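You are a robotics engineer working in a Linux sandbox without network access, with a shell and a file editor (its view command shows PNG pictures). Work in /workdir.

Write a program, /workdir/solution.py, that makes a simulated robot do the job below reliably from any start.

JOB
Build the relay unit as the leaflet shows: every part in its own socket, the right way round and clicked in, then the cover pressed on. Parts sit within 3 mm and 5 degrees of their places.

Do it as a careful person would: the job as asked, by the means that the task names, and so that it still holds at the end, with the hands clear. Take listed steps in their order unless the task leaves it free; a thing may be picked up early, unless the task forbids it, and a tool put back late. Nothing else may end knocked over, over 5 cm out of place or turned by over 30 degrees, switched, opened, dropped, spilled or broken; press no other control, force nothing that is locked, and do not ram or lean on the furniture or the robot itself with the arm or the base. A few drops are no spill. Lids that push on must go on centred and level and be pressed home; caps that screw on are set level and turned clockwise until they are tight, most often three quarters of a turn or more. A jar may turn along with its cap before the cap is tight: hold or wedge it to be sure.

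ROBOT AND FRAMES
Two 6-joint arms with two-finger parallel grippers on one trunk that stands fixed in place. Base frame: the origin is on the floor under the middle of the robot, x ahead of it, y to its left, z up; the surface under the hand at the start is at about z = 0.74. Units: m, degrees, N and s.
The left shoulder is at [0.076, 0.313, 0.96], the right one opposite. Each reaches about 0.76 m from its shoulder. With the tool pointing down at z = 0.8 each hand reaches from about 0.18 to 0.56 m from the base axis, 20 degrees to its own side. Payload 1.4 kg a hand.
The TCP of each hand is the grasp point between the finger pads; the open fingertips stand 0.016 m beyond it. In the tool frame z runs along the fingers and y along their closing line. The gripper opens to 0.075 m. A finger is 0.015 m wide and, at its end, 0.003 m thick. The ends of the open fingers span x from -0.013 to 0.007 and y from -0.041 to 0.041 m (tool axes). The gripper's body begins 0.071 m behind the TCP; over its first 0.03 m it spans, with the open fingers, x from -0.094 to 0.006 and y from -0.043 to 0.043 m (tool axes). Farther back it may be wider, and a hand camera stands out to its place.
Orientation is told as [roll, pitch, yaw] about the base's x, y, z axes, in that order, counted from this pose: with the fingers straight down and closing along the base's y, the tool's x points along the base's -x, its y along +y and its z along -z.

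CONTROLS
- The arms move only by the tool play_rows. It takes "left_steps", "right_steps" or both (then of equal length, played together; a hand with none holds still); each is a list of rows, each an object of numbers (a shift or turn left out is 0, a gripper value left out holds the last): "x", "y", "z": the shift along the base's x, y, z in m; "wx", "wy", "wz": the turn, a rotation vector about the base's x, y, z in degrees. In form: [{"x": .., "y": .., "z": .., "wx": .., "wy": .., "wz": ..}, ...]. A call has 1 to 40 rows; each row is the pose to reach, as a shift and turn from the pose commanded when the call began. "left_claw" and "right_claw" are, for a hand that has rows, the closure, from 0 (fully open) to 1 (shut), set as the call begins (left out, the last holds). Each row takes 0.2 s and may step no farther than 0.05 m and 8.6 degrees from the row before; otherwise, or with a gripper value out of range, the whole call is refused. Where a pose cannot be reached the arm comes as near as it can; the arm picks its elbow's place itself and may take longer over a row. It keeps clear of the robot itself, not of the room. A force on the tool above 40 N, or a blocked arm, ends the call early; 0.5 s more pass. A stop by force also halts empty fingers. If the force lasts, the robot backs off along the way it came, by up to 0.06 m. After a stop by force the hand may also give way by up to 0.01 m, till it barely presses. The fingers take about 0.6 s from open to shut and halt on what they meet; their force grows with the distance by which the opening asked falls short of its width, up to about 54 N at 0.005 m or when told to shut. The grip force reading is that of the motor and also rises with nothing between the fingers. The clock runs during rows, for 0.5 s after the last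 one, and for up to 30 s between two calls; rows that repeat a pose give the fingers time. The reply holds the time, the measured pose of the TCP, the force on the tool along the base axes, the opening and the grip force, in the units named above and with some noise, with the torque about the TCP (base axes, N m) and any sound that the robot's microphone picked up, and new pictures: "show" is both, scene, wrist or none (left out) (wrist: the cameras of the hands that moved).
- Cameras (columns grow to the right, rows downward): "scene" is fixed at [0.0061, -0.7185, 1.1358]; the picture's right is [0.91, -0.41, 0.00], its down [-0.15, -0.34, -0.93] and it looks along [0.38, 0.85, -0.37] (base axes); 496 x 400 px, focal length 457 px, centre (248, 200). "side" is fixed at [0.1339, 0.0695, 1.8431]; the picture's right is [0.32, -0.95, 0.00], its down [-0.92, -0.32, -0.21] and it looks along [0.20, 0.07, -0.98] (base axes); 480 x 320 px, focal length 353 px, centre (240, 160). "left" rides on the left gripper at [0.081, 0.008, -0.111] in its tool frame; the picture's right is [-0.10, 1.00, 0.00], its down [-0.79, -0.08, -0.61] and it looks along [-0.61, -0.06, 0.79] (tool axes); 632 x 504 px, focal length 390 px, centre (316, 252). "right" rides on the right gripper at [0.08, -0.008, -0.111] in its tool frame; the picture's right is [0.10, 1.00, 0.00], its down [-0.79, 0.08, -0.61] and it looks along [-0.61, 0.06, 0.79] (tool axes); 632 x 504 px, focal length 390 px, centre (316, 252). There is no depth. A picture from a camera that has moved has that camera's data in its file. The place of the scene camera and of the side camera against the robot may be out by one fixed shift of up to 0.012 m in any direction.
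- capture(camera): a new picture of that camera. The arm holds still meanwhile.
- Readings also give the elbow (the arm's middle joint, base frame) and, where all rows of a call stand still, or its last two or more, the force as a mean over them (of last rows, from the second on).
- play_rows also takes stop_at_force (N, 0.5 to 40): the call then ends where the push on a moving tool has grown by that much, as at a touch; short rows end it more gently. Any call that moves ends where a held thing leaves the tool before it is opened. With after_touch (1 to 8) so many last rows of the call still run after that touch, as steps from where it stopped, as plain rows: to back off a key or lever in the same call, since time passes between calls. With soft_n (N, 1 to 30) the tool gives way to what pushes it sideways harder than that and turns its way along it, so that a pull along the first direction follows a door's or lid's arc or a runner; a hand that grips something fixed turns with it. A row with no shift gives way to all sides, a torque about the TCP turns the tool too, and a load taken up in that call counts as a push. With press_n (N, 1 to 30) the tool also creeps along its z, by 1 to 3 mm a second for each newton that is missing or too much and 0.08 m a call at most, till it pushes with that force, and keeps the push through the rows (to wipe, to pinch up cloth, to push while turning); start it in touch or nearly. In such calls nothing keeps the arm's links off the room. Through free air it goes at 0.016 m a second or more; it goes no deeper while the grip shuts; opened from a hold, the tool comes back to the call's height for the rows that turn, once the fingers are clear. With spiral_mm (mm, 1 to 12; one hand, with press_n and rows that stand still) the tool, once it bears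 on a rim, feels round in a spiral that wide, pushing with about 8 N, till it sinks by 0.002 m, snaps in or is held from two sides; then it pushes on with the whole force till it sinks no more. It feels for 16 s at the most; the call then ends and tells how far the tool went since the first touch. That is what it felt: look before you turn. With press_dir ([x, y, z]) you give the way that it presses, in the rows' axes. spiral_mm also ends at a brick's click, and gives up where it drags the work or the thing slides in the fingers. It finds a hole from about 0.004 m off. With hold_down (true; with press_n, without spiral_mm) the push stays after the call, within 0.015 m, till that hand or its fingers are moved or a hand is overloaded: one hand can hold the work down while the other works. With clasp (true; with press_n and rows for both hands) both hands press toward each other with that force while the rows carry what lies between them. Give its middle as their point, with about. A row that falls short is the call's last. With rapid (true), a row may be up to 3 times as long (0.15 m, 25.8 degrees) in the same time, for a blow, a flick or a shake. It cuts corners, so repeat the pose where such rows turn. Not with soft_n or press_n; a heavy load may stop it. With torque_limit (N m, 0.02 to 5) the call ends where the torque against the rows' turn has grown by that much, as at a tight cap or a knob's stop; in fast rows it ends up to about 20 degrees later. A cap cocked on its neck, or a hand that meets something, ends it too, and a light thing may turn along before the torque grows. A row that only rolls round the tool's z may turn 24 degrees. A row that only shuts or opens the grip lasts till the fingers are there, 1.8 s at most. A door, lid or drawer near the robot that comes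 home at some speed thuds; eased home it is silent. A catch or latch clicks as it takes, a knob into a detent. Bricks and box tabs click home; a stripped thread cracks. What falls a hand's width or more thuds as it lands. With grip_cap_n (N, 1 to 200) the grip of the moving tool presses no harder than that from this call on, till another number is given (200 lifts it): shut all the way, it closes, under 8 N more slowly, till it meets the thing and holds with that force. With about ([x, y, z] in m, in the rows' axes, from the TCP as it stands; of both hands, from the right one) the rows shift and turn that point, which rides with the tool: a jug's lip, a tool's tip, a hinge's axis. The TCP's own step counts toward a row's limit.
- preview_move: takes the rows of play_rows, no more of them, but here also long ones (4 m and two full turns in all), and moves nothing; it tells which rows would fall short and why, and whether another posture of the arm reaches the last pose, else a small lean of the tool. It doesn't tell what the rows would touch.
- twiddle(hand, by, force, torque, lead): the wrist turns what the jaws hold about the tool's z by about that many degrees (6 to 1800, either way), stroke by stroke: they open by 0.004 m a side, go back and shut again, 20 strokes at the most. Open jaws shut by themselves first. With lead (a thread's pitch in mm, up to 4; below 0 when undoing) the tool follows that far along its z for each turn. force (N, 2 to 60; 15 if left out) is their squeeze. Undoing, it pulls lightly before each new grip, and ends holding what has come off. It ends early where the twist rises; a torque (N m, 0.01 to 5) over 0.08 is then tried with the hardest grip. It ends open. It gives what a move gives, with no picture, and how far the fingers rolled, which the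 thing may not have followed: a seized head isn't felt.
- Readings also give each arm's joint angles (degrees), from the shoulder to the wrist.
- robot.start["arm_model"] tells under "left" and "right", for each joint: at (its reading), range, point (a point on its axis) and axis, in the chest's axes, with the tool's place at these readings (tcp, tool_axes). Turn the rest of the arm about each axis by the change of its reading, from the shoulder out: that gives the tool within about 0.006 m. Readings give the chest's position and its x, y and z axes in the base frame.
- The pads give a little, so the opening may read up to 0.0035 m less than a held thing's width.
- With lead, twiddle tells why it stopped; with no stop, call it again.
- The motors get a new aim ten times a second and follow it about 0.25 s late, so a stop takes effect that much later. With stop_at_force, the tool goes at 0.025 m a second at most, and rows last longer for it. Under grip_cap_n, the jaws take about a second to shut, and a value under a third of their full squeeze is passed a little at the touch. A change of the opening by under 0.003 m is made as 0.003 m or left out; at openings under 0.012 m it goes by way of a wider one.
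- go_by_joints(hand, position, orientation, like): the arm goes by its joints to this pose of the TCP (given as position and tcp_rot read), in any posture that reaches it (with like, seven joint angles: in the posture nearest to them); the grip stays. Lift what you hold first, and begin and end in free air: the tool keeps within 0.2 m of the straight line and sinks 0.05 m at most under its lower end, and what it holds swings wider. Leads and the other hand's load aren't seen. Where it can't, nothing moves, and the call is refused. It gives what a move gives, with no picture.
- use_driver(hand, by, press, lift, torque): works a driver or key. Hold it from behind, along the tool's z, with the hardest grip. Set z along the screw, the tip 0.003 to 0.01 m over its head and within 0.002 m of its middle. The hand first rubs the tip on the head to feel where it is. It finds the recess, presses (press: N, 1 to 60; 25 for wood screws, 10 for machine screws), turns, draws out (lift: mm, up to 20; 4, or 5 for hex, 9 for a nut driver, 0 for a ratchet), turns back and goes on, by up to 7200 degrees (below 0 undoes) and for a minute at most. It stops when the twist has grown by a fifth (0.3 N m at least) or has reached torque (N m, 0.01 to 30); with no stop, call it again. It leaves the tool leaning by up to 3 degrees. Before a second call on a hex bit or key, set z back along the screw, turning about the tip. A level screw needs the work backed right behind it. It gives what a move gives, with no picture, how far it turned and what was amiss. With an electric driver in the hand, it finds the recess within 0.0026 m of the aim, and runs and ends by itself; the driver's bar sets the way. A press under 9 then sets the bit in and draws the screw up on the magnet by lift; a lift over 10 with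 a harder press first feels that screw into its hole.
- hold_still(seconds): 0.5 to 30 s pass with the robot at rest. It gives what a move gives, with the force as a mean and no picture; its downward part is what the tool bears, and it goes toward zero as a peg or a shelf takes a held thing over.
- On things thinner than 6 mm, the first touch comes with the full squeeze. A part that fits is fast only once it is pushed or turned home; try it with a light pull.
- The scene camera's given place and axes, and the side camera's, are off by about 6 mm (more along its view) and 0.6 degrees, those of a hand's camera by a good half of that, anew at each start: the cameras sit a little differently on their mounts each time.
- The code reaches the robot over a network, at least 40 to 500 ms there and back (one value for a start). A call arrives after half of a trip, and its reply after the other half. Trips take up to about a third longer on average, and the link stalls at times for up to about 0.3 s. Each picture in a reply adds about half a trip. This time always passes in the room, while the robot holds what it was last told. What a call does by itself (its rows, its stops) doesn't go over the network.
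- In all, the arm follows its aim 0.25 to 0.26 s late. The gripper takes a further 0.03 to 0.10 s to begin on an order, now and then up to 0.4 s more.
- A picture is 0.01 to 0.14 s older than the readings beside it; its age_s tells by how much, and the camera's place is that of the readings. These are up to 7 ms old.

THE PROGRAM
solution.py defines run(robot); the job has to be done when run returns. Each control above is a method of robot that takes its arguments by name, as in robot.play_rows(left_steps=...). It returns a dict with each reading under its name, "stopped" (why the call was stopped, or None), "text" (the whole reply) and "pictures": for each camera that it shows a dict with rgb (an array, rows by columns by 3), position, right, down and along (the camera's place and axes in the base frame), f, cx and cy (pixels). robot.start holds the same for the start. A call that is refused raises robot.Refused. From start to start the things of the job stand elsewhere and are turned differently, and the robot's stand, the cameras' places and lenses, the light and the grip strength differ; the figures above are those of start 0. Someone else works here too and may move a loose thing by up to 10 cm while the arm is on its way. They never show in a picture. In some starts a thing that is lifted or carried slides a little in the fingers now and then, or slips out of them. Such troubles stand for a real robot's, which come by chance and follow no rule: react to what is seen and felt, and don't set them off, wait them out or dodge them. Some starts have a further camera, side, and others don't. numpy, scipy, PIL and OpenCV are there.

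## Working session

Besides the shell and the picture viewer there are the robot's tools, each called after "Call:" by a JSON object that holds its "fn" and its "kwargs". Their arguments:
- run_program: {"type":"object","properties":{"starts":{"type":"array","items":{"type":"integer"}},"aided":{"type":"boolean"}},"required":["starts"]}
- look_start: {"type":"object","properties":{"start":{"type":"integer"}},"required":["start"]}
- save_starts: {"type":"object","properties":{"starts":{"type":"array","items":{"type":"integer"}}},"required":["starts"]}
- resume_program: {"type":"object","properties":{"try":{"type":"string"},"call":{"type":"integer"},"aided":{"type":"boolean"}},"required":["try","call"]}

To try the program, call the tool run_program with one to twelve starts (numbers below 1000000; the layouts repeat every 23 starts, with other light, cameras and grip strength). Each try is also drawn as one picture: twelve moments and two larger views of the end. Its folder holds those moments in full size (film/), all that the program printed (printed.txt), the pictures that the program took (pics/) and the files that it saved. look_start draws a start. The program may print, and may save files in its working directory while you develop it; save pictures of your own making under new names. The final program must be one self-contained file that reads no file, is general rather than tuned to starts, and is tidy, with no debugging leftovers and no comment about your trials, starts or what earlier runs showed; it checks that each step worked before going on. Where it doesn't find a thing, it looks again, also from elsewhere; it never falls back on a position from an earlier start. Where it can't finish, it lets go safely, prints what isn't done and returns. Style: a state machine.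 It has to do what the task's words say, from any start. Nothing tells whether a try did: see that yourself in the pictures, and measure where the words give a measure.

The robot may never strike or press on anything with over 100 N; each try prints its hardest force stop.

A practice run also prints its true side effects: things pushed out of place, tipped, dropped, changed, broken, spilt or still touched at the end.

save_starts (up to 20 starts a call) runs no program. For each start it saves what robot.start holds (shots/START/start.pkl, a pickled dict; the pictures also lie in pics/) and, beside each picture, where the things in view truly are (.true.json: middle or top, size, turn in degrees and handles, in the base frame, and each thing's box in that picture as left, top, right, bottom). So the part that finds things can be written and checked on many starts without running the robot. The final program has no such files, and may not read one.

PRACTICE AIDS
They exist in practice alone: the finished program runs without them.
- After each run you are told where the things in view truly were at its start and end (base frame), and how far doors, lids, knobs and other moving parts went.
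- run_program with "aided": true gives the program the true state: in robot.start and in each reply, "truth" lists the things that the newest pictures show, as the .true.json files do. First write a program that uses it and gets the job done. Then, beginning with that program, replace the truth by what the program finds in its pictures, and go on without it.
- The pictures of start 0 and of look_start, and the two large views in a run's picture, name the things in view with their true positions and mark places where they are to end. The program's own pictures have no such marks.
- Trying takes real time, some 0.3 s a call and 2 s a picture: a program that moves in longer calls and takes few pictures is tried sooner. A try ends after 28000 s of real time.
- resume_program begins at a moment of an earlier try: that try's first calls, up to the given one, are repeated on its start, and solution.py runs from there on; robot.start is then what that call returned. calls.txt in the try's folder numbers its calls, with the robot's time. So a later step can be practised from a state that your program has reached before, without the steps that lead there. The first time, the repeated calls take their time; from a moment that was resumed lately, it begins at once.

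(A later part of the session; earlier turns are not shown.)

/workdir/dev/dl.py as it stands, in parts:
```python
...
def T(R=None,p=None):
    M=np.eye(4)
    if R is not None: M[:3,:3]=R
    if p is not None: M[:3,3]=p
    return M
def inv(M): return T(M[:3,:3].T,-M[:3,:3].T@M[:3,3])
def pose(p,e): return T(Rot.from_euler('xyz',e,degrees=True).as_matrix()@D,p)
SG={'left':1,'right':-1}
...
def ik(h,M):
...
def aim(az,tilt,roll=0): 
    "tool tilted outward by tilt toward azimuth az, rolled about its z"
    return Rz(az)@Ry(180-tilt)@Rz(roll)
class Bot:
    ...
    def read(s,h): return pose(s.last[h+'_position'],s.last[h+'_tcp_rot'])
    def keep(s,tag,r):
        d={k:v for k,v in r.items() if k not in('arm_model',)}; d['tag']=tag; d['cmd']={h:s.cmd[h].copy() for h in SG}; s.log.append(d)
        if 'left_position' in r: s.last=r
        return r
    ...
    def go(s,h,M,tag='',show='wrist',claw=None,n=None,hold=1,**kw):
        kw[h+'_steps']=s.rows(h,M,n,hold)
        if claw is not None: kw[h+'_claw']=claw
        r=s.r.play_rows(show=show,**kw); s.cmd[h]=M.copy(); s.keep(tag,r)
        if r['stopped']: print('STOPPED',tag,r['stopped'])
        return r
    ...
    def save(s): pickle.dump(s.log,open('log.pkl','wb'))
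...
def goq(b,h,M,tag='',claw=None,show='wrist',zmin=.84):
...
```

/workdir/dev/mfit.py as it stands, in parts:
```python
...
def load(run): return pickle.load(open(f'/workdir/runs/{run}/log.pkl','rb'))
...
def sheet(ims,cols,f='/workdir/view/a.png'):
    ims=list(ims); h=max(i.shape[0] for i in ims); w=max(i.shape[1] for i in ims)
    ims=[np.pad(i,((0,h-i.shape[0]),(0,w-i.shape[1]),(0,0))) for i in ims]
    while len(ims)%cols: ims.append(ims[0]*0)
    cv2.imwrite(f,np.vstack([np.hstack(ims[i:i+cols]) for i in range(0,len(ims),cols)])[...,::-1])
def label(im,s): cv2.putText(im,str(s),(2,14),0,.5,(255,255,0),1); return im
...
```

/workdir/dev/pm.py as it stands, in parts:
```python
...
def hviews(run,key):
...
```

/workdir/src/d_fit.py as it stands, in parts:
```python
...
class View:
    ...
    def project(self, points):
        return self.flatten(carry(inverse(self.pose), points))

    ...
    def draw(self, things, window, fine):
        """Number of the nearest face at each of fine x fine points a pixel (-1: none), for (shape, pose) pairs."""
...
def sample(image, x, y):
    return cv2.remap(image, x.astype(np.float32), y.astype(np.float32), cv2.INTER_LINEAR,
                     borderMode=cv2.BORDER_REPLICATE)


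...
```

View /workdir/view/a.png

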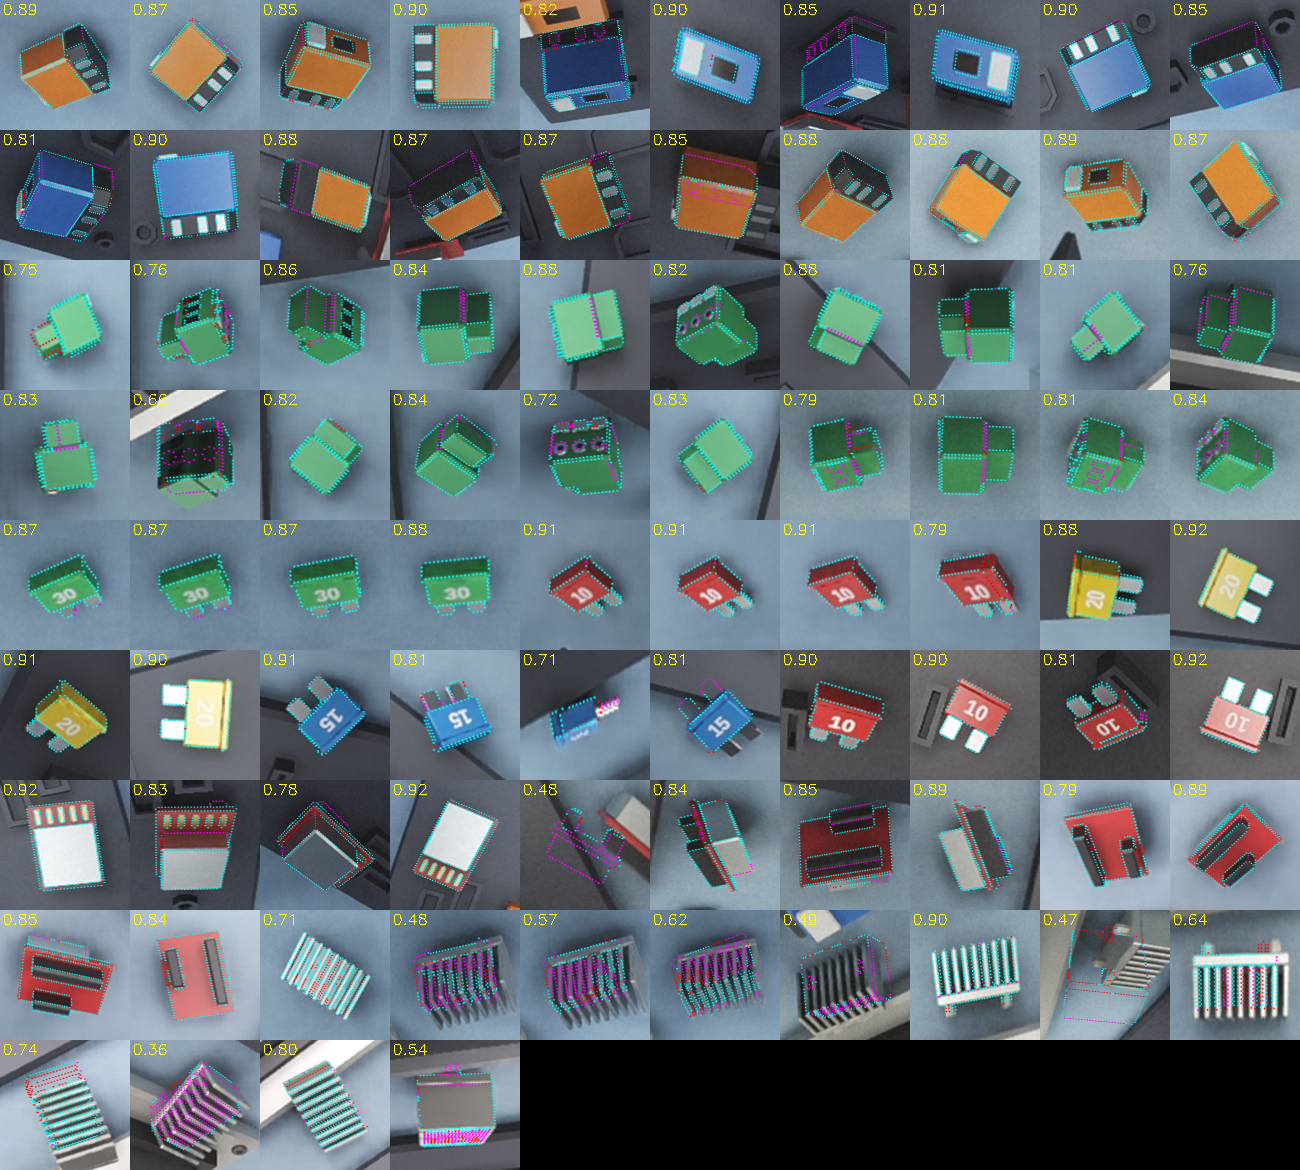

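```bash
cd /workdir/dev; cat > t10.py <<'E'
import pickle,sys
from dl import *
np.set_printoptions(precision=2)
L=pickle.load(open('/workdir/runs/005_start1/log.pkl','rb'))
q0=None
for r in L[20:]:
    p=r['pictures']['left']; C=T(np.c_[p['right'],p['down'],p['along']],p['position'])
    A=pose(r['left_position'],r['left_tcp_rot'])
    if q0 is None: M=inv(C)@A
    A2=C@M; u,_,v=np.linalg.svd(A2[:3,:3]); A2[:3,:3]=u@v
    q=ik('left',A2); qc=ik('left',r['cmd']['left'])
    if q0 is None: q0=qc; p0=r['cmd']['left'][:3,3]; print(q0)
    print(r['tag'],((r['cmd']['left'][:3,3]-p0)*1000).round(1),((A[:3,3]-p0)*1000).round(1),'qc',(qc-q0)[:4].round(2),'q',(q-q0)[:5].round(2),r['left_contact_force'])
# error over many moves
for run in ('007_start1','007_start4'):
  L=pickle.load(open(f'/workdir/runs/{run}/log.pkl','rb'))
  for h in SG:
    E=[];prev=None
    for r in L:
        if h in r.get('pictures',{}):
            q=ik(h,pose(r[h+'_position'],r[h+'_tcp_rot'])); qc=ik(h,r['cmd'][h])
            if q is None or qc is None: continue
            if prev is not None: E.append(np.r_[q-qc,qc-prev])
            prev=qc
    E=np.array(E)
    print(run,h,' '.join('j%d up %.2f±%.2f dn %.2f±%.2f |'%(j,E[E[:,6+j]>2,j].mean(),E[E[:,6+j]>2,j].std(),E[E[:,6+j]<-2,j].mean(),E[E[:,6+j]<-2,j].std()) for j in range(6)))
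E
python t10.py | cut -c1-260
```

```text
[-27.24  47.3   74.65  58.05   0.   -17.24]
 [0. 0. 0.] [-0.1  0.8 -2.8] qc [0. 0. 0. 0.] q [ 0.15  0.28  0.2  -0.32 -0.15] [2.6, -0.9, -0.9]
step0 [0.5 0.  0. ] [-0.4  0.7 -2.9] qc [ 0.03  0.11 -0.19  0.09] q [ 0.11  0.32  0.17 -0.25 -0.15] [0.4, 0.7, -1.5]
step0 [1. 0. 0.] [ 0.4  0.7 -2.5] qc [ 0.06  0.21 -0.38  0.17] q [ 0.19  0.34 -0.02 -0.15 -0.15] [-0.9, 0.6, -0.6]
step0 [1.5 0.  0. ] [ 0.5  0.7 -2.4] qc [ 0.09  0.32 -0.57  0.26] q [ 0.19  0.32 -0.02 -0.15 -0.15] [0.0, 0.8, -0.3]
step0 [2. 0. 0.] [ 1.2  0.3 -1. ] qc [ 0.12  0.42 -0.76  0.34] q [ 0.18  0.33 -0.35  0.07 -0.14] [-0.7, 0.1, -0.5]
step0 [2.5 0.  0. ] [ 1.2  0.3 -0.9] qc [ 0.14  0.53 -0.96  0.43] q [ 0.18  0.32 -0.34  0.05 -0.13] [-1.2, 1.1, 0.1]
step0 [2. 0. 0.] [ 1.2  0.3 -0.9] qc [ 0.12  0.42 -0.76  0.34] q [ 0.18  0.31 -0.34  0.05 -0.14] [-0.5, 0.6, -1.1]
step0 [1.5 0.  0. ] [ 1.2  0.3 -0.9] qc [ 0.09  0.32 -0.57  0.26] q [ 0.18  0.3  -0.34  0.07 -0.14] [-0.9, 0.2, 0.1]
step0 [1. 0. 0.] [ 1.3  0.3 -1.1] qc [ 0.06  0.21 -0.38  0.17] q [ 0.19  0.29 -0.27 -0.04 -0.13] [1.3, -0.5, -0.1]
step0 [0.5 0.  0. ] [ 0.3  0.9 -0.9] qc [ 0.03  0.11 -0.19  0.09] q [ 0.22  0.15 -0.05 -0.01 -0.15] [2.7, -0.7, -0.2]
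step0 [0. 0. 0.] [-0.3  0.6 -1.2] qc [0. 0. 0. 0.] q [ 0.14  0.1   0.1  -0.03 -0.14] [1.6, -0.6, 0.0]
step0 [-0.5  0.   0. ] [-1.2  1.3 -2.7] qc [-0.03 -0.1   0.19 -0.08] q [ 0.17  0.08  0.54 -0.38 -0.14] [2.6, -1.1, -0.6]
step0 [-1.  0.  0.] [-1.3  1.3 -2.7] qc [-0.06 -0.21  0.38 -0.17] q [ 0.17  0.08  0.54 -0.37 -0.14] [1.5, -0.9, -0.9]
step0 [-1.5  0.   0. ] [-1.5  0.9 -2.6] qc [-0.09 -0.31  0.57 -0.25] q [ 0.11  0.07  0.52 -0.35 -0.14] [1.7, -0.4, -0.8]
step0 [-2.  0.  0.] [-2.2  1.  -2.9] qc [-0.12 -0.42  0.75 -0.34] q [ 0.09 -0.12  0.9  -0.56 -0.13] [2.1, -0.4, -0.6]
step0 [-2.5  0.   0. ] [-2.3  1.1 -3. ] qc [-0.15 -0.52  0.94 -0.42] q [ 0.1  -0.11  0.91 -0.57 -0.14] [1.4, -1.1, -0.9]
step0 [-1.5  0.   0. ] [-2.3  1.1 -3. ] qc [-0.09 -0.31  0.57 -0.25] q [ 0.09 -0.13  0.95 -0.58 -0.14] [1.2, 0.3, 0.2]
step0 [-0.5  0.   0. ] [-1.7  0.8 -2.4] qc [-0.03 -0.1   0.19 -0.08] q [ 0.09 -0.13  0.78 -0.51 -0.14] [4.4, -2.1, -1.9]
step0 [0.5 0.  0. ] [-1.4  1.3 -2.5] qc [ 0.03  0.11 -0.19  0.09] q [ 0.15 -0.09  0.76 -0.49 -0.13] [0.4, -0.8, 0.1]
step1 [0.5 0.5 0. ] [-1.4  1.3 -2.5] qc [ 0.09  0.05 -0.09  0.04] q [ 0.15 -0.1   0.76 -0.5  -0.13] [-0.3, -0.1, -1.3]
step1 [0.5 1.  0. ] [-0.4  1.2 -1.5] qc [ 0.14 -0.    0.01 -0.  ] q [ 0.18  0.01  0.36 -0.32 -0.14] [-2.4, 0.7, 0.0]
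step1 [0.5 1.5 0. ] [-0.2  1.6 -1.6] qc [ 0.2  -0.06  0.1  -0.05] q [ 0.24 -0.04  0.46 -0.41 -0.14] [1.9, -1.5, 0.0]
step1 [0.5 2.  0. ] [-0.2  1.7 -1.7] qc [ 0.25 -0.11  0.2  -0.09] q [ 0.24 -0.02  0.46 -0.41 -0.14] [0.7, -0.9, -0.3]
step1 [0.5 2.5 0. ] [-0.1  1.9 -1.5] qc [ 0.31 -0.16  0.3  -0.13] q [ 0.29 -0.07  0.53 -0.43 -0.15] [1.3, -1.0, -1.0]
step1 [0.5 2.  0. ] [-0.2  1.9 -1.5] qc [ 0.25 -0.11  0.2  -0.09] q [ 0.27 -0.06  0.51 -0.43 -0.15] [1.0, -0.8, -1.0]
step1 [0.5 1.5 0. ] [-0.4  1.6 -1.3] qc [ 0.2  -0.06  0.1  -0.05] q [ 0.22 -0.03  0.41 -0.31 -0.15] [0.5, 1.2, -0.3]
step1 [0.5 1.  0. ] [-0.4  1.4 -1.3] qc [ 0.14 -0.    0.01 -0.  ] q [ 0.2  -0.05  0.44 -0.33 -0.15] [-0.6, 0.4, -1.1]
step1 [0.5 0.5 0. ] [-0.6  0.8 -1.5] qc [ 0.09  0.05 -0.09  0.04] q [ 0.14 -0.08  0.45 -0.3  -0.16] [-1.0, -0.3, 0.1]
step1 [0.5 0.  0. ] [ 0.5  0.4 -0.3] qc [ 0.03  0.11 -0.19  0.09] q [ 0.16 -0.05  0.11 -0.19 -0.16] [-1.1, 1.1, -0.4]
step1 [ 0.5 -0.5  0. ] [ 0.6  0.4 -0.2] qc [-0.03  0.16 -0.29  0.13] q [ 0.16 -0.04  0.09 -0.18 -0.16] [-2.0, 0.4, 1.0]
step1 [ 0.5 -1.   0. ] [ 1.  -0.4  0.2] qc [-0.08  0.21 -0.39  0.17] q [ 0.11 -0.03 -0.05 -0.15 -0.14] [-0.9, 0.5, -0.3]
step1 [ 0.5 -1.5  0. ] [ 1.  -0.4  0.2] qc [-0.14  0.27 -0.49  0.22] q [ 0.11 -0.04 -0.05 -0.15 -0.14] [-2.1, 0.6, 0.5]
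step1 [ 0.5 -2.   0. ] [ 1.4 -1.9  1.2] qc [-0.2   0.32 -0.58  0.26] q [-0.04  0.04 -0.42  0.06 -0.16] [-2.0, 0.9, 0.4]
step1 [ 0.5 -2.5  0. ] [ 1.5 -1.8  1.2] qc [-0.25  0.38 -0.68  0.31] q [-0.03  0.03 -0.4   0.05 -0.16] [-1.5, 1.4, 0.4]
step1 [ 0.5 -1.5  0. ] [ 1.7 -1.6  1.3] qc [-0.14  0.27 -0.49  0.22] q [ 0.02  0.04 -0.43  0.06 -0.16] [-1.4, 1.9, 0.8]
step1 [ 0.5 -0.5  0. ] [ 1.9 -0.8  1.2] qc [-0.03  0.16 -0.29  0.13] q [ 0.1   0.01 -0.42  0.04 -0.14] [1.3, -1.8, 0.3]
step1 [0.5 0.5 0. ] [0.8 0.1 0. ] qc [ 0.09  0.05 -0.09  0.04] q [ 0.14 -0.05  0.07 -0.16 -0.14] [0.6, 0.2, -0.1]
step2 [0.5 0.5 0.5] [ 0.5 -0.1 -0.1] qc [ 0.09  0.01 -0.14  0.13] q [ 0.1  -0.03  0.06 -0.12 -0.14] [1.1, -0.8, -0.5]
step2 [0.5 0.5 1. ] [ 0.5 -0.1 -0.1] qc [ 0.09 -0.03 -0.19  0.22] q [ 0.1  -0.03  0.06 -0.12 -0.14] [0.1, -1.1, 0.2]
step2 [0.5 0.5 1.5] [0.5 0.8 0.3] qc [ 0.09 -0.06 -0.24  0.31] q [ 0.21 -0.07  0.05  0.   -0.14] [5.2, -2.8, -1.8]
step2 [0.5 0.5 2. ] [-0.4  0.4  0.3] qc [ 0.09 -0.1  -0.29  0.39] q [ 0.1  -0.06 -0.01  0.16 -0.16] [1.1, -0.8, -0.2]
step2 [0.5 0.5 2.5] [-0.4  0.4  0.2] qc [ 0.09 -0.14 -0.34  0.48] q [ 0.11 -0.05  0.01  0.14 -0.16] [1.1, -0.4, -0.4]
step2 [0.5 0.5 2. ] [-0.7  0.4 -0.2] qc [ 0.09 -0.1  -0.29  0.39] q [ 0.09 -0.08  0.14  0.06 -0.16] [1.7, -0.9, -0.7]
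step2 [0.5 0.5 1.5] [-0.7  0.1 -0.4] qc [ 0.09 -0.06 -0.24  0.31] q [ 0.08 -0.07  0.18 -0.01 -0.15] [1.0, -0.3, -0.5]
step2 [0.5 0.5 1. ] [-0.7  0.1 -0.4] qc [ 0.09 -0.03 -0.19  0.22] q [ 0.08 -0.07  0.18 -0.02 -0.15] [0.9, -0.4, -0.1]
step2 [0.5 0.5 0.5] [-0.6  0.7 -0.9] qc [ 0.09  0.01 -0.14  0.13] q [ 0.13 -0.02  0.28 -0.16 -0.17] [1.8, -0.2, -0.9]
step2 [0.5 0.5 0. ] [-0.7  0.8 -0.9] qc [ 0.09  0.05 -0.09  0.04] q [ 0.13 -0.02  0.28 -0.16 -0.17] [1.6, -1.7, 0.0]
step2 [ 0.5  0.5 -0.5] [-0.2  0.4 -0.5] qc [ 0.09  0.09 -0.04 -0.05] q [ 0.11  0.05  0.05 -0.08 -0.17] [-5.3, 1.9, 0.0]
step2 [ 0.5  0.5 -1. ] [ 0.1 -0.1 -1.4] qc [ 0.09  0.13  0.01 -0.13] q [ 0.07 -0.06  0.35 -0.44 -0.13] [1.3, -0.5, 0.3]
step2 [ 0.5  0.5 -1.5] [ 0.  -0.1 -1.5] qc [ 0.09  0.17  0.05 -0.22] q [ 0.08 -0.06  0.37 -0.45 -0.14] [0.6, -1.0, 0.0]
step2 [ 0.5  0.5 -2. ] [-0.1 -0.8 -1.5] qc [ 0.09  0.21  0.1  -0.31] q [-0.02 -0.    0.32 -0.5  -0.14] [-4.9, 4.1, 0.5]
step2 [ 0.5  0.5 -2.5] [ 0.6 -0.1 -1.5] qc [ 0.09  0.25  0.15 -0.4 ] q [ 0.1  -0.03  0.32 -0.51 -0.13] [1.3, 0.0, -0.6]
step2 [ 0.5  0.5 -1.5] [ 0.6 -0.1 -1.5] qc [ 0.09  0.17  0.05 -0.22] q [ 0.1  -0.03  0.32 -0.51 -0.13] [-0.1, 0.4, 0.8]
step2 [ 0.5  0.5 -0.5] [ 0.4 -0.2 -1.4] qc [ 0.09  0.09 -0.04 -0.05] q [ 0.09 -0.05  0.35 -0.47 -0.14] [-0.1, 0.1, -0.6]
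step2 [0.5 0.5 0.5] [ 0.3  0.4 -1.3] qc [ 0.09  0.01 -0.14  0.13] q [ 0.14 -0.05  0.34 -0.38 -0.14] [-1.1, 0.3, -0.4]Traceback (most recent call last):
  File "/workdir/dev/t10.py", line 7, in <module>
    p=r['pictures']['left']; C=T(np.c_[p['right'],p['down'],p['along']],p['position'])
      ~~~~~~~~~~~~~^^^^^^^^
KeyError: 'left'
```

```bash
cd /workdir; cat > solution.py <<'E'
import sys; sys.path.insert(0,'/workdir/dev')
from dl import *
def run(robot):
    b=Bot(robot); h='left'; rng=np.random.default_rng(1)
    G=T(aim(0,5),[.45,.05,.85]); goq(b,h,G,show='none')
    def e(G): return (b.read(h)[:3,3]-G[:3,3])*1000
    def rows(ds,**kw):
        r=robot.play_rows(left_steps=[dict(x=float(d[0]),y=float(d[1]),z=float(d[2])) for d in np.array(ds)/1000],**kw); b.cmd[h]=T(None,np.array(ds[-1])/1000)@b.cmd[h]; b.keep('',r); return r
    f=lambda v:' '.join('%.1f'%x for x in v)
    print('zero rows'); print(' | '.join((rows([[0,0,0]]),f(e(G)))[1] for i in range(8)))
    print('hold_still'); print(' | '.join((b.keep('',robot.hold_still(seconds=2)),f(e(G)))[1] for i in range(4)))
    print('long hold rows'); print(' | '.join((rows([[0,0,0]]*10),f(e(G)))[1] for i in range(4)))
    for gain,hold in((1,1),(.6,1),(1,4)):
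      print('gain',gain,hold)
      for t in range(5):
        G=T(aim(0,5),np.array([.45,.05,.85])+rng.uniform(-.03,.03,3)); b.go(h,G,show='none'); s=[f(e(G))]
        for i in range(6): rows([-gain*e(G)]*hold); s.append(f(e(G)))
        rows([[0,0,-3],[0,0,-6]]); s.append('down '+f(e(G)+[0,0,6])); print('  ',' | '.join(s))
    print('dither')
    for t in range(6):
        G=T(aim(0,5),np.array([.45,.05,.85])+rng.uniform(-.03,.03,3)); b.go(h,G,show='none'); s=[f(e(G))]
        for i in range(3):
            c=-e(G)*(i>0); rows([c+np.array([1,1,1])*6*(-.75)**k for k in range(7)]+[c]); s.append(f(e(G)))
        print('  ',' | '.join(s))
    print('repeatability of one approach from above')
    for t in range(3):
        G=T(aim(0,5),np.array([.45,.05,.85])+rng.uniform(-.03,.03,3)); b.go(h,G,show='none'); s=[]
        for i in range(6): rows([[0,0,10],[0,0,10],[0,0,5],[0,0,0]]); s.append(f(e(G)))
        print('  ',' | '.join(s))
    b.save()
E
```

```text
(no output)
```

Call:
{"fn": "run_program", "kwargs": {"starts": [1]}}

```text
start 1: the program ran to its end; ended at 227 s after 182 calls; force stops 0; side effects: none; picture: runs/009_start1/film.png
truly, at the start (base frame, m): relay board middle [0.343, 0.224, 0.769], turned -97.0 degrees; orange relay middle [0.404, 0.448, 0.746], turned 36.0 degrees; red fuse middle [0.582, -0.049, 0.742], turned -61.0 degrees; terminal block middle [0.577, -0.273, 0.748], turned -138.0 degrees; blue relay middle [0.498, 0.286, 0.763], turned -94.0 degrees; yellow fuse middle [0.489, -0.355, 0.75], turned -113.0 degrees; terminal block middle [0.433, -0.249, 0.755], turned -74.0 degrees; blue relay middle [0.536, 0.236, 0.754], turned 93.0 degrees; blue fuse middle [0.476, -0.154, 0.747], turned 52.0 degrees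; terminal block middle [0.329, -0.071, 0.748], turned 83.0 degrees; orange relay middle [0.501, 0.334, 0.763], turned -94.0 degrees; green fuse middle [0.572, 0.055, 0.742], turned -80.0 degrees; terminal block middle [0.573, -0.317, 0.747], turned -44.0 degrees; radio module middle [0.57, 0.32, 0.756], turned 79.0 degrees; heat sink middle [0.57, 0.156, 0.75], turned 109.0 degrees; clear cover middle [0.304, -0.269, 0.763], turned -115.0 degrees
truly, at the end (base frame, m): relay board middle [0.343, 0.224, 0.769], turned -97.0 degrees; orange relay middle [0.404, 0.448, 0.746], turned 36.0 degrees; red fuse middle [0.582, -0.049, 0.742], turned -61.0 degrees; terminal block middle [0.577, -0.273, 0.748], turned -138.0 degrees; blue relay middle [0.498, 0.286, 0.763], turned -94.0 degrees; yellow fuse middle [0.489, -0.355, 0.75], turned -113.0 degrees; terminal block middle [0.433, -0.249, 0.755], turned -74.0 degrees; blue relay middle [0.536, 0.236, 0.754], turned 93.0 degrees; blue fuse middle [0.476, -0.154, 0.747], turned 52.0 degrees; terminal block middle [0.329, -0.071, 0.748], turned 83.0 degrees; orange relay middle [0.501, 0.334, 0.763], turned -94.0 degrees; green fuse middle [0.572, 0.055, 0.742], turned -80.0 degrees; terminal block middle [0.573, -0.317, 0.747], turned -44.0 degrees; radio module middle [0.57, 0.32, 0.756], turned 79.0 degrees; heat sink middle [0.57, 0.156, 0.75], turned 109.0 degrees; clear cover middle [0.304, -0.269, 0.763], turned -115.0 degrees
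 | 1.0 -0.3 4.0 | 1.2 -0.8 0.9 | -1.2 0.7 -4.3 | -0.1 -0.4 2.5 | -0.2 0.2 -0.8 | down 0.4 -0.4 0.3
   -2.8 0.6 -6.6 | 1.6 -1.6 7.8 | 0.7 0.3 -0.5 | 0.3 -0.1 -1.4 | -0.7 0.6 -2.0 | 0.8 -0.5 3.6 | -0.7 -0.9 -0.4 | down -0.4 0.1 -1.5
   -1.5 -1.2 -3.5 | -1.0 -0.0 -1.1 | 0.9 -0.4 1.7 | 0.1 -0.7 0.8 | 0.4 0.7 0.3 | -0.4 0.8 -0.7 | -0.3 -0.3 0.3 | down 1.7 -1.2 4.5
   0.0 -0.4 0.4 | 0.0 -0.4 0.5 | 0.3 0.4 0.7 | 0.4 -0.3 0.7 | -0.2 0.3 -0.5 | -0.4 -0.0 -0.7 | -0.6 0.1 -0.6 | down 0.1 -0.6 2.3
gain 0.6 1
   -0.9 -0.4 1.4 | -0.0 -0.5 0.4 | 0.1 -0.4 0.5 | 0.1 1.0 -0.4 | 0.4 -0.5 1.1 | 0.8 -0.6 0.8 | -0.8 -0.0 -2.5 | down 0.7 -0.2 -0.4
   1.0 -0.1 -2.8 | -0.9 1.1 -2.5 | 0.1 0.2 0.1 | 0.1 0.2 0.1 | 0.1 0.2 0.1 | 0.1 0.2 0.2 | -0.0 0.1 0.5 | down -0.1 -1.7 3.9
   -1.4 -1.4 -4.2 | -0.8 0.5 -2.2 | 0.4 -0.6 1.5 | 0.7 0.3 0.8 | 0.5 0.3 0.4 | -0.1 -0.5 0.5 | 0.1 0.2 0.1 | down 0.6 0.5 1.4
   0.0 -0.3 2.9 | 0.8 -0.7 1.4 | 0.2 -0.7 -1.5 | 0.0 -0.1 -1.5 | -0.2 -0.4 -1.8 | -0.9 0.1 -2.0 | -0.5 0.3 -0.1 | down -0.1 0.1 1.8
   1.6 -1.9 -1.3 | -1.6 1.0 -1.7 | -1.1 0.1 0.3 | -1.2 0.1 0.3 | 0.3 -0.6 1.9 | 0.9 -0.4 1.7 | 0.2 0.5 -0.8 | down -0.4 0.4 0.0
gain 1 4
   -1.9 -0.8 0.6 | 0.7 -0.3 1.1 | 0.3 -0.3 -1.4 | 0.0 -0.1 -1.1 | 0.6 -0.5 1.3 | -0.2 0.7 -1.7 | 0.4 0.5 1.0 | down 1.0 -0.3 3.7
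   -1.6 0.1 -5.4 | 1.6 -0.8 4.9 | -0.5 0.6 -2.6 | -0.1 0.1 1.2 | -0.0 0.0 1.1 | 0.3 -0.2 0.9 | 0.2 0.0 -1.0 | down 0.2 -0.8 0.4
   1.2 -0.4 -2.4 | -0.4 0.7 -0.8 | -1.2 0.7 -0.4 | 1.2 -0.7 3.6 | -0.7 0.2 -1.6 | -0.7 0.6 -1.1 | 0.5 -0.6 1.4 | down 1.9 -2.0 5.8
   -1.5 0.2 -3.5 | 1.1 -0.2 1.4 | 0.9 -0.6 1.0 | -0.6 0.6 -1.1 | -0.7 0.5 -0.7 | 0.8 -0.3 1.9 | -0.1 -0.2 -0.6 | down 1.4 -0.5 2.9
   1.4 0.5 5.3 | -0.4 0.1 -3.3 | -0.4 0.3 -0.7 | 0.3 -0.1 0.4 | -0.2 -0.0 -1.8 | -0.4 0.2 0.3 | 0.1 -0.4 1.1 | down -0.3 -0.7 0.7
dither
   -0.7 -1.1 -2.1 | 0.0 0.3 -0.2 | 1.0 0.6 1.1 | -1.8 -0.6 -3.0
   0.6 -2.3 -1.9 | 0.6 1.0 -0.6 | -0.4 -0.6 -0.6 | -0.7 -0.5 0.3
   1.2 1.1 0.5 | 0.5 0.5 1.2 | 0.9 -0.6 2.0 | -0.3 -0.1 -0.1
   -5.4 4.6 -9.2 | -0.7 -0.4 2.1 | 1.1 -0.4 0.5 | -1.8 1.0 -3.4
   -1.2 2.6 1.9 | 0.0 -0.2 0.8 | 0.9 0.8 0.2 | -1.2 0.4 -1.7
   -0.4 -0.7 -2.7 | -0.0 0.3 0.6 | 0.8 -0.0 0.3 | -1.4 0.6 -1.7
repeatability of one approach from above
   1.3 1.5 1.3 | 1.3 0.5 3.1 | 2.1 0.4 3.3 | 1.4 0.7 2.2 | 1.6 1.7 2.0 | 0.6 0.1 1.5
   -0.0 -0.2 -0.2 | -0.0 0.6 -0.5 | 0.2 0.6 1.3 | 0.6 0.2 1.3 | 1.4 0.1 2.4 | 0.5 0.5 0.7
   2.3 -0.1 0.5 | -3.2 2.5 -6.9 | -3.7 3.7 -6.8 | -0.2 1.1 -1.1 | -0.8 2.4 -2.1 | -2.3 2.2 -8.3
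```

```bash
cd /workdir/dev; head -7 ../runs/009_start1/printed.txt; cat > t10.py <<'E'
import pickle,sys
from dl import *
np.set_printoptions(precision=2)
L=pickle.load(open('/workdir/runs/009_start1/log.pkl','rb'))
q0=None
for i,r in enumerate(L[1:]):
    A=pose(r['left_position'],r['left_tcp_rot']); q=ik('left',A); qc=ik('left',r['cmd']['left'])
    if q0 is not None and (i<8 or 16<i<34 or i>172): print(i,r['clock'],'dqc',(qc-qc0)[:5].round(2),'dq',(q-q0)[:5].round(2),'err',(q-qc)[:5].round(2),r['left_contact_force'])
    q0=q; qc0=qc
E
python t10.py
```

```text
zero rows
-3.0 -0.7 2.0 | -2.9 -0.7 2.0 | -2.9 -0.7 2.0 | -2.9 -0.7 2.0 | -2.9 -0.7 2.0 | -2.9 -0.7 2.0 | -2.9 -0.7 2.0 | -2.8 -0.7 2.0
hold_still
-2.8 -0.8 2.0 | -2.7 -0.8 2.0 | -2.7 -0.8 2.0 | -2.7 -0.8 2.0
long hold rows
-2.6 -0.8 2.0 | -2.6 -0.8 2.0 | -2.5 -0.8 2.0 | -2.5 -0.8 2.0
gain 1 1
1 3.8 dqc [0. 0. 0. 0. 0.] dq [0. 0. 0. 0. 0.] err [-0.2  -0.58  0.63  0.07 -0.2 ] [-2.8, 1.4, -0.5]
2 4.6 dqc [0. 0. 0. 0. 0.] dq [ 0.01  0.03 -0.05  0.02 -0.  ] err [-0.2  -0.55  0.58  0.09 -0.2 ] [-2.9, 1.7, -0.7]
3 5.4 dqc [0. 0. 0. 0. 0.] dq [0. 0. 0. 0. 0.] err [-0.2  -0.55  0.58  0.09 -0.2 ] [-2.7, 1.7, -0.1]
4 6.2 dqc [0. 0. 0. 0. 0.] dq [0. 0. 0. 0. 0.] err [-0.2  -0.55  0.58  0.09 -0.2 ] [-2.7, 1.4, 0.3]
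5 7.0 dqc [0. 0. 0. 0. 0.] dq [0. 0. 0. 0. 0.] err [-0.2  -0.55  0.58  0.09 -0.2 ] [-2.2, 1.1, 0.2]
6 7.8 dqc [0. 0. 0. 0. 0.] dq [0. 0. 0. 0. 0.] err [-0.2  -0.55  0.58  0.09 -0.2 ] [-2.4, 1.3, -0.5]
7 8.6 dqc [0. 0. 0. 0. 0.] dq [0. 0. 0. 0. 0.] err [-0.2  -0.55  0.58  0.09 -0.2 ] [-2.6, 1.3, 0.1]
17 31.1 dqc [ 2.84 -2.73  9.92 -7.32 -0.22] dq [ 2.73 -1.68  8.9  -7.   -0.02] err [-0.29  0.62 -0.66  0.5   0.01] [2.8, -1.9, 0.7]
18 31.9 dqc [ 0.29 -0.09 -0.26  0.34 -0.02] dq [ 0.37 -0.28  0.09  0.08  0.01] err [-0.21  0.43 -0.31  0.25  0.05] [0.9, -1.7, 0.3]
19 32.7 dqc [-0.1   0.09 -0.17  0.09  0.01] dq [-0.07 -0.03  0.    0.02 -0.  ] err [-0.18  0.32 -0.14  0.18  0.04] [2.9, -1.8, -0.9]
20 33.5 dqc [-0.04  0.12 -0.18  0.07  0.  ] dq [ 0.02  0.1  -0.22  0.26  0.05] err [-0.12  0.3  -0.18  0.38  0.08] [-0.7, 0.2, 0.5]
21 34.3 dqc [-0.07  0.17 -0.23  0.06  0.01] dq [-0.06  0.06 -0.34  0.05  0.  ] err [-0.11  0.19 -0.29  0.37  0.08] [-1.1, 0.6, 0.0]
22 35.1 dqc [-0.02 -0.14  0.55 -0.41  0.  ] dq [ 0.01 -0.01  0.2  -0.32 -0.04] err [-0.08  0.32 -0.64  0.45  0.03] [1.2, -1.6, 0.4]
23 35.9 dqc [-0.02 -0.28  0.62 -0.34  0.  ] dq [ 0.06 -0.14  0.52 -0.24  0.05] err [-0.    0.46 -0.75  0.55  0.08] [4.6, -2.3, -1.8]
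24 36.9 dqc [ 0.    0.38  0.7  -1.08  0.  ] dq [-0.04 -0.05  1.15 -1.32  0.01] err [-0.04  0.03 -0.3   0.32  0.08] [0.4, -0.4, 0.9]
25 38.1 dqc [ -2.44  14.6  -32.91  18.42   0.19] dq [ -2.3   14.98 -33.47  18.49   0.  ] err [ 0.1   0.42 -0.86  0.38 -0.1 ] [6.5, -4.5, 0.9]
26 38.9 dqc [-0.08 -0.51  1.05 -0.53  0.01] dq [-0.14 -0.56  2.01 -0.86  0.02] err [ 0.04  0.37  0.1   0.06 -0.09] [6.8, -3.8, 0.5]
27 39.9 dqc [ 0.06  1.68 -4.1   2.42 -0.  ] dq [ 0.1   1.17 -4.06  2.39 -0.07] err [ 0.08 -0.14  0.15  0.02 -0.15] [-9.8, 6.3, -0.7]
28 40.7 dqc [-0.03 -0.92  2.73 -1.8   0.  ] dq [-0.04 -0.56  1.78 -1.45  0.02] err [ 0.07  0.23 -0.8   0.37 -0.14] [3.8, -2.6, 1.5]
29 41.5 dqc [ 0.01 -0.9   1.96 -1.06 -0.  ] dq [ 0.01 -0.47  2.14 -1.09  0.01] err [ 0.07  0.66 -0.62  0.34 -0.13] [1.2, -0.7, -0.7]
30 42.3 dqc [ 0.    1.07 -3.06  2.   -0.  ] dq [-0.05  0.69 -2.92  2.01  0.02] err [ 0.01  0.29 -0.47  0.36 -0.11] [8.8, -4.5, -1.4]
31 43.1 dqc [ 0.05 -0.21  0.98 -0.77 -0.  ] dq [ 0.07 -0.21  1.18 -0.88 -0.06] err [ 0.04  0.29 -0.28  0.25 -0.16] [-0.1, -0.4, 0.4]
32 44.1 dqc [ 0.   -0.24  1.83 -1.59  0.  ] dq [-0.05 -0.49  2.05 -1.86  0.07] err [-0.01  0.03 -0.06 -0.02 -0.09] [5.1, -3.2, 0.6]
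33 45.1 dqc [ 0.14 -4.66  5.99 -1.34 -0.01] dq [ 0.1  -4.34  6.96 -1.73 -0.06] err [-0.05  0.35  0.9  -0.41 -0.14] [-1.1, 1.3, -1.6]
173 215.9 dqc [0. 0. 0. 0. 0.] dq [ 0.07  0.12 -0.46  0.28 -0.09] err [ 0.08  0.14 -0.81  0.57  0.04] [-2.0, 1.2, -0.3]
174 217.3 dqc [0. 0. 0. 0. 0.] dq [-0.03 -0.06  0.5  -0.31  0.04] err [ 0.05  0.08 -0.31  0.27  0.07] [-2.8, 1.7, 0.0]
175 218.5 dqc [ -0.22  23.66 -40.36  16.71   0.02] dq [ -0.21  25.9  -43.24  19.1    0.01] err [ 0.07  2.32 -3.19  2.65  0.07] [2.9, -1.6, -0.6]
176 219.9 dqc [0. 0. 0. 0. 0.] dq [ 0.01  0.45 -2.53  0.12  0.02] err [ 0.08  2.77 -5.72  2.77  0.09] [-0.9, 0.0, -1.6]
177 221.3 dqc [0. 0. 0. 0. 0.] dq [-0.06  2.02 -2.19  2.15 -0.02] err [ 0.02  4.79 -7.91  4.91  0.07] [3.0, -1.4, -1.6]
178 222.8 dqc [0. 0. 0. 0. 0.] dq [ 0.11 -2.37  4.8  -2.35 -0.05] err [ 0.12  2.42 -3.11  2.57  0.02] [4.9, -3.5, -2.5]
179 224.2 dqc [0. 0. 0. 0. 0.] dq [-0.05 -0.55 -0.35 -0.49  0.02] err [ 0.07  1.87 -3.45  2.08  0.04] [3.6, -1.7, -0.5]
180 225.7 dqc [0. 0. 0. 0. 0.] dq [ 0.08 -1.41  3.09 -1.54  0.04] err [ 0.15  0.45 -0.36  0.54  0.07] [-7.2, 4.3, 0.0]
181 227.1 dqc [0. 0. 0. 0. 0.] dq [-0.1   4.62 -7.82  4.22 -0.04] err [ 0.05  5.07 -8.18  4.76  0.03] [3.7, -1.6, -2.5]
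```

```bash
cd /workdir
cd dev; cat ortho.py | head -40; cat > t11.py <<'E'
from pm import *
ims=[]
for s in (0,2,3,5,7,9):
    V=hviews(f'006_start{s}','')[2:]
    x,y=np.meshgrid(np.arange(850,100,-1.8),np.arange(700,-600,-1.8),indexing='ij'); P=np.stack([x,y,x*0+744],-1)
    best=np.zeros(x.shape); out=np.zeros(x.shape+(3,),'u1')
    for v in V:
        free=(v.draw(v.blockers,(0,0,632,504),1)<0).astype('f4'); free[385:]=0; px=v.project(P); d=P-v.pose[:3,3]; n=np.linalg.norm(d,axis=2)
        w=cv2.remap(cv2.erode(free,np.ones((9,9))),px[...,0].astype('f4'),px[...,1].astype('f4'),0)*(-d[...,2]/n)**2/n*(d@v.pose[:3,2]>0)
        im=sample(v.rgb,px[...,0],px[...,1]); m=w>best; out[m]=im[m]; best[m]=w[m]
    ims.append(label(out,s))
sheet(ims,2)
E
python t11.py
```

```text
import sys,pickle,numpy as np,cv2
def ortho(pics,z=.745,res=.002,box=(.15,.9,-.6,.7),mask=True):
    xs=np.arange(box[1],box[0],-res); ys=np.arange(box[3],box[2],-res)
    X,Y=np.meshgrid(xs,ys,indexing='ij'); P=np.stack([X,Y,np.full_like(X,z)],-1)
    best=np.zeros(X.shape); out=np.zeros(X.shape+(3,),np.uint8)
    for p in pics:
        d=P-p['position']; w=d@p['along']; u=d@p['right']/w*p['f']+p['cx']; v=d@p['down']/w*p['f']+p['cy']
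        H,W=p['rgb'].shape[:2]
        ok=(w>0)&(u>0)&(u<W-1)&(v>0)&(v<H-1)
        if mask: ok&=(v<400)&(np.abs(u-316)>(v-190)*.75)
        q=ok*(-d[...,2])/np.linalg.norm(d,axis=-1)**2.0
        im=cv2.remap(p['rgb'],u.astype('f4'),v.astype('f4'),cv2.INTER_LINEAR)
        m=q>best; out[m]=im[m]; best[m]=q[m]
    return out
if __name__=='__main__':
    ims=[]
    for s in range(12):
        L=pickle.load(open(f'runs/006_start{s}/log.pkl','rb'))
        o=ortho([p for r in L[1:] for p in r['pictures'].values()],res=.002)
        for y in(.3,-.3):
            for r in(.5,.56,.68): cv2.circle(o,(int((.7-y)/.002),int((.9-.06)/.002)),int(r/.002),(255,255,0),1)
        cv2.putText(o,str(s),(5,25),0,.8,(255,0,0),2); ims.append(o)
    cv2.imwrite('view/a.png',np.vstack([np.hstack(ims[i:i+3]) for i in range(0,12,3)])[...,::-1])
```

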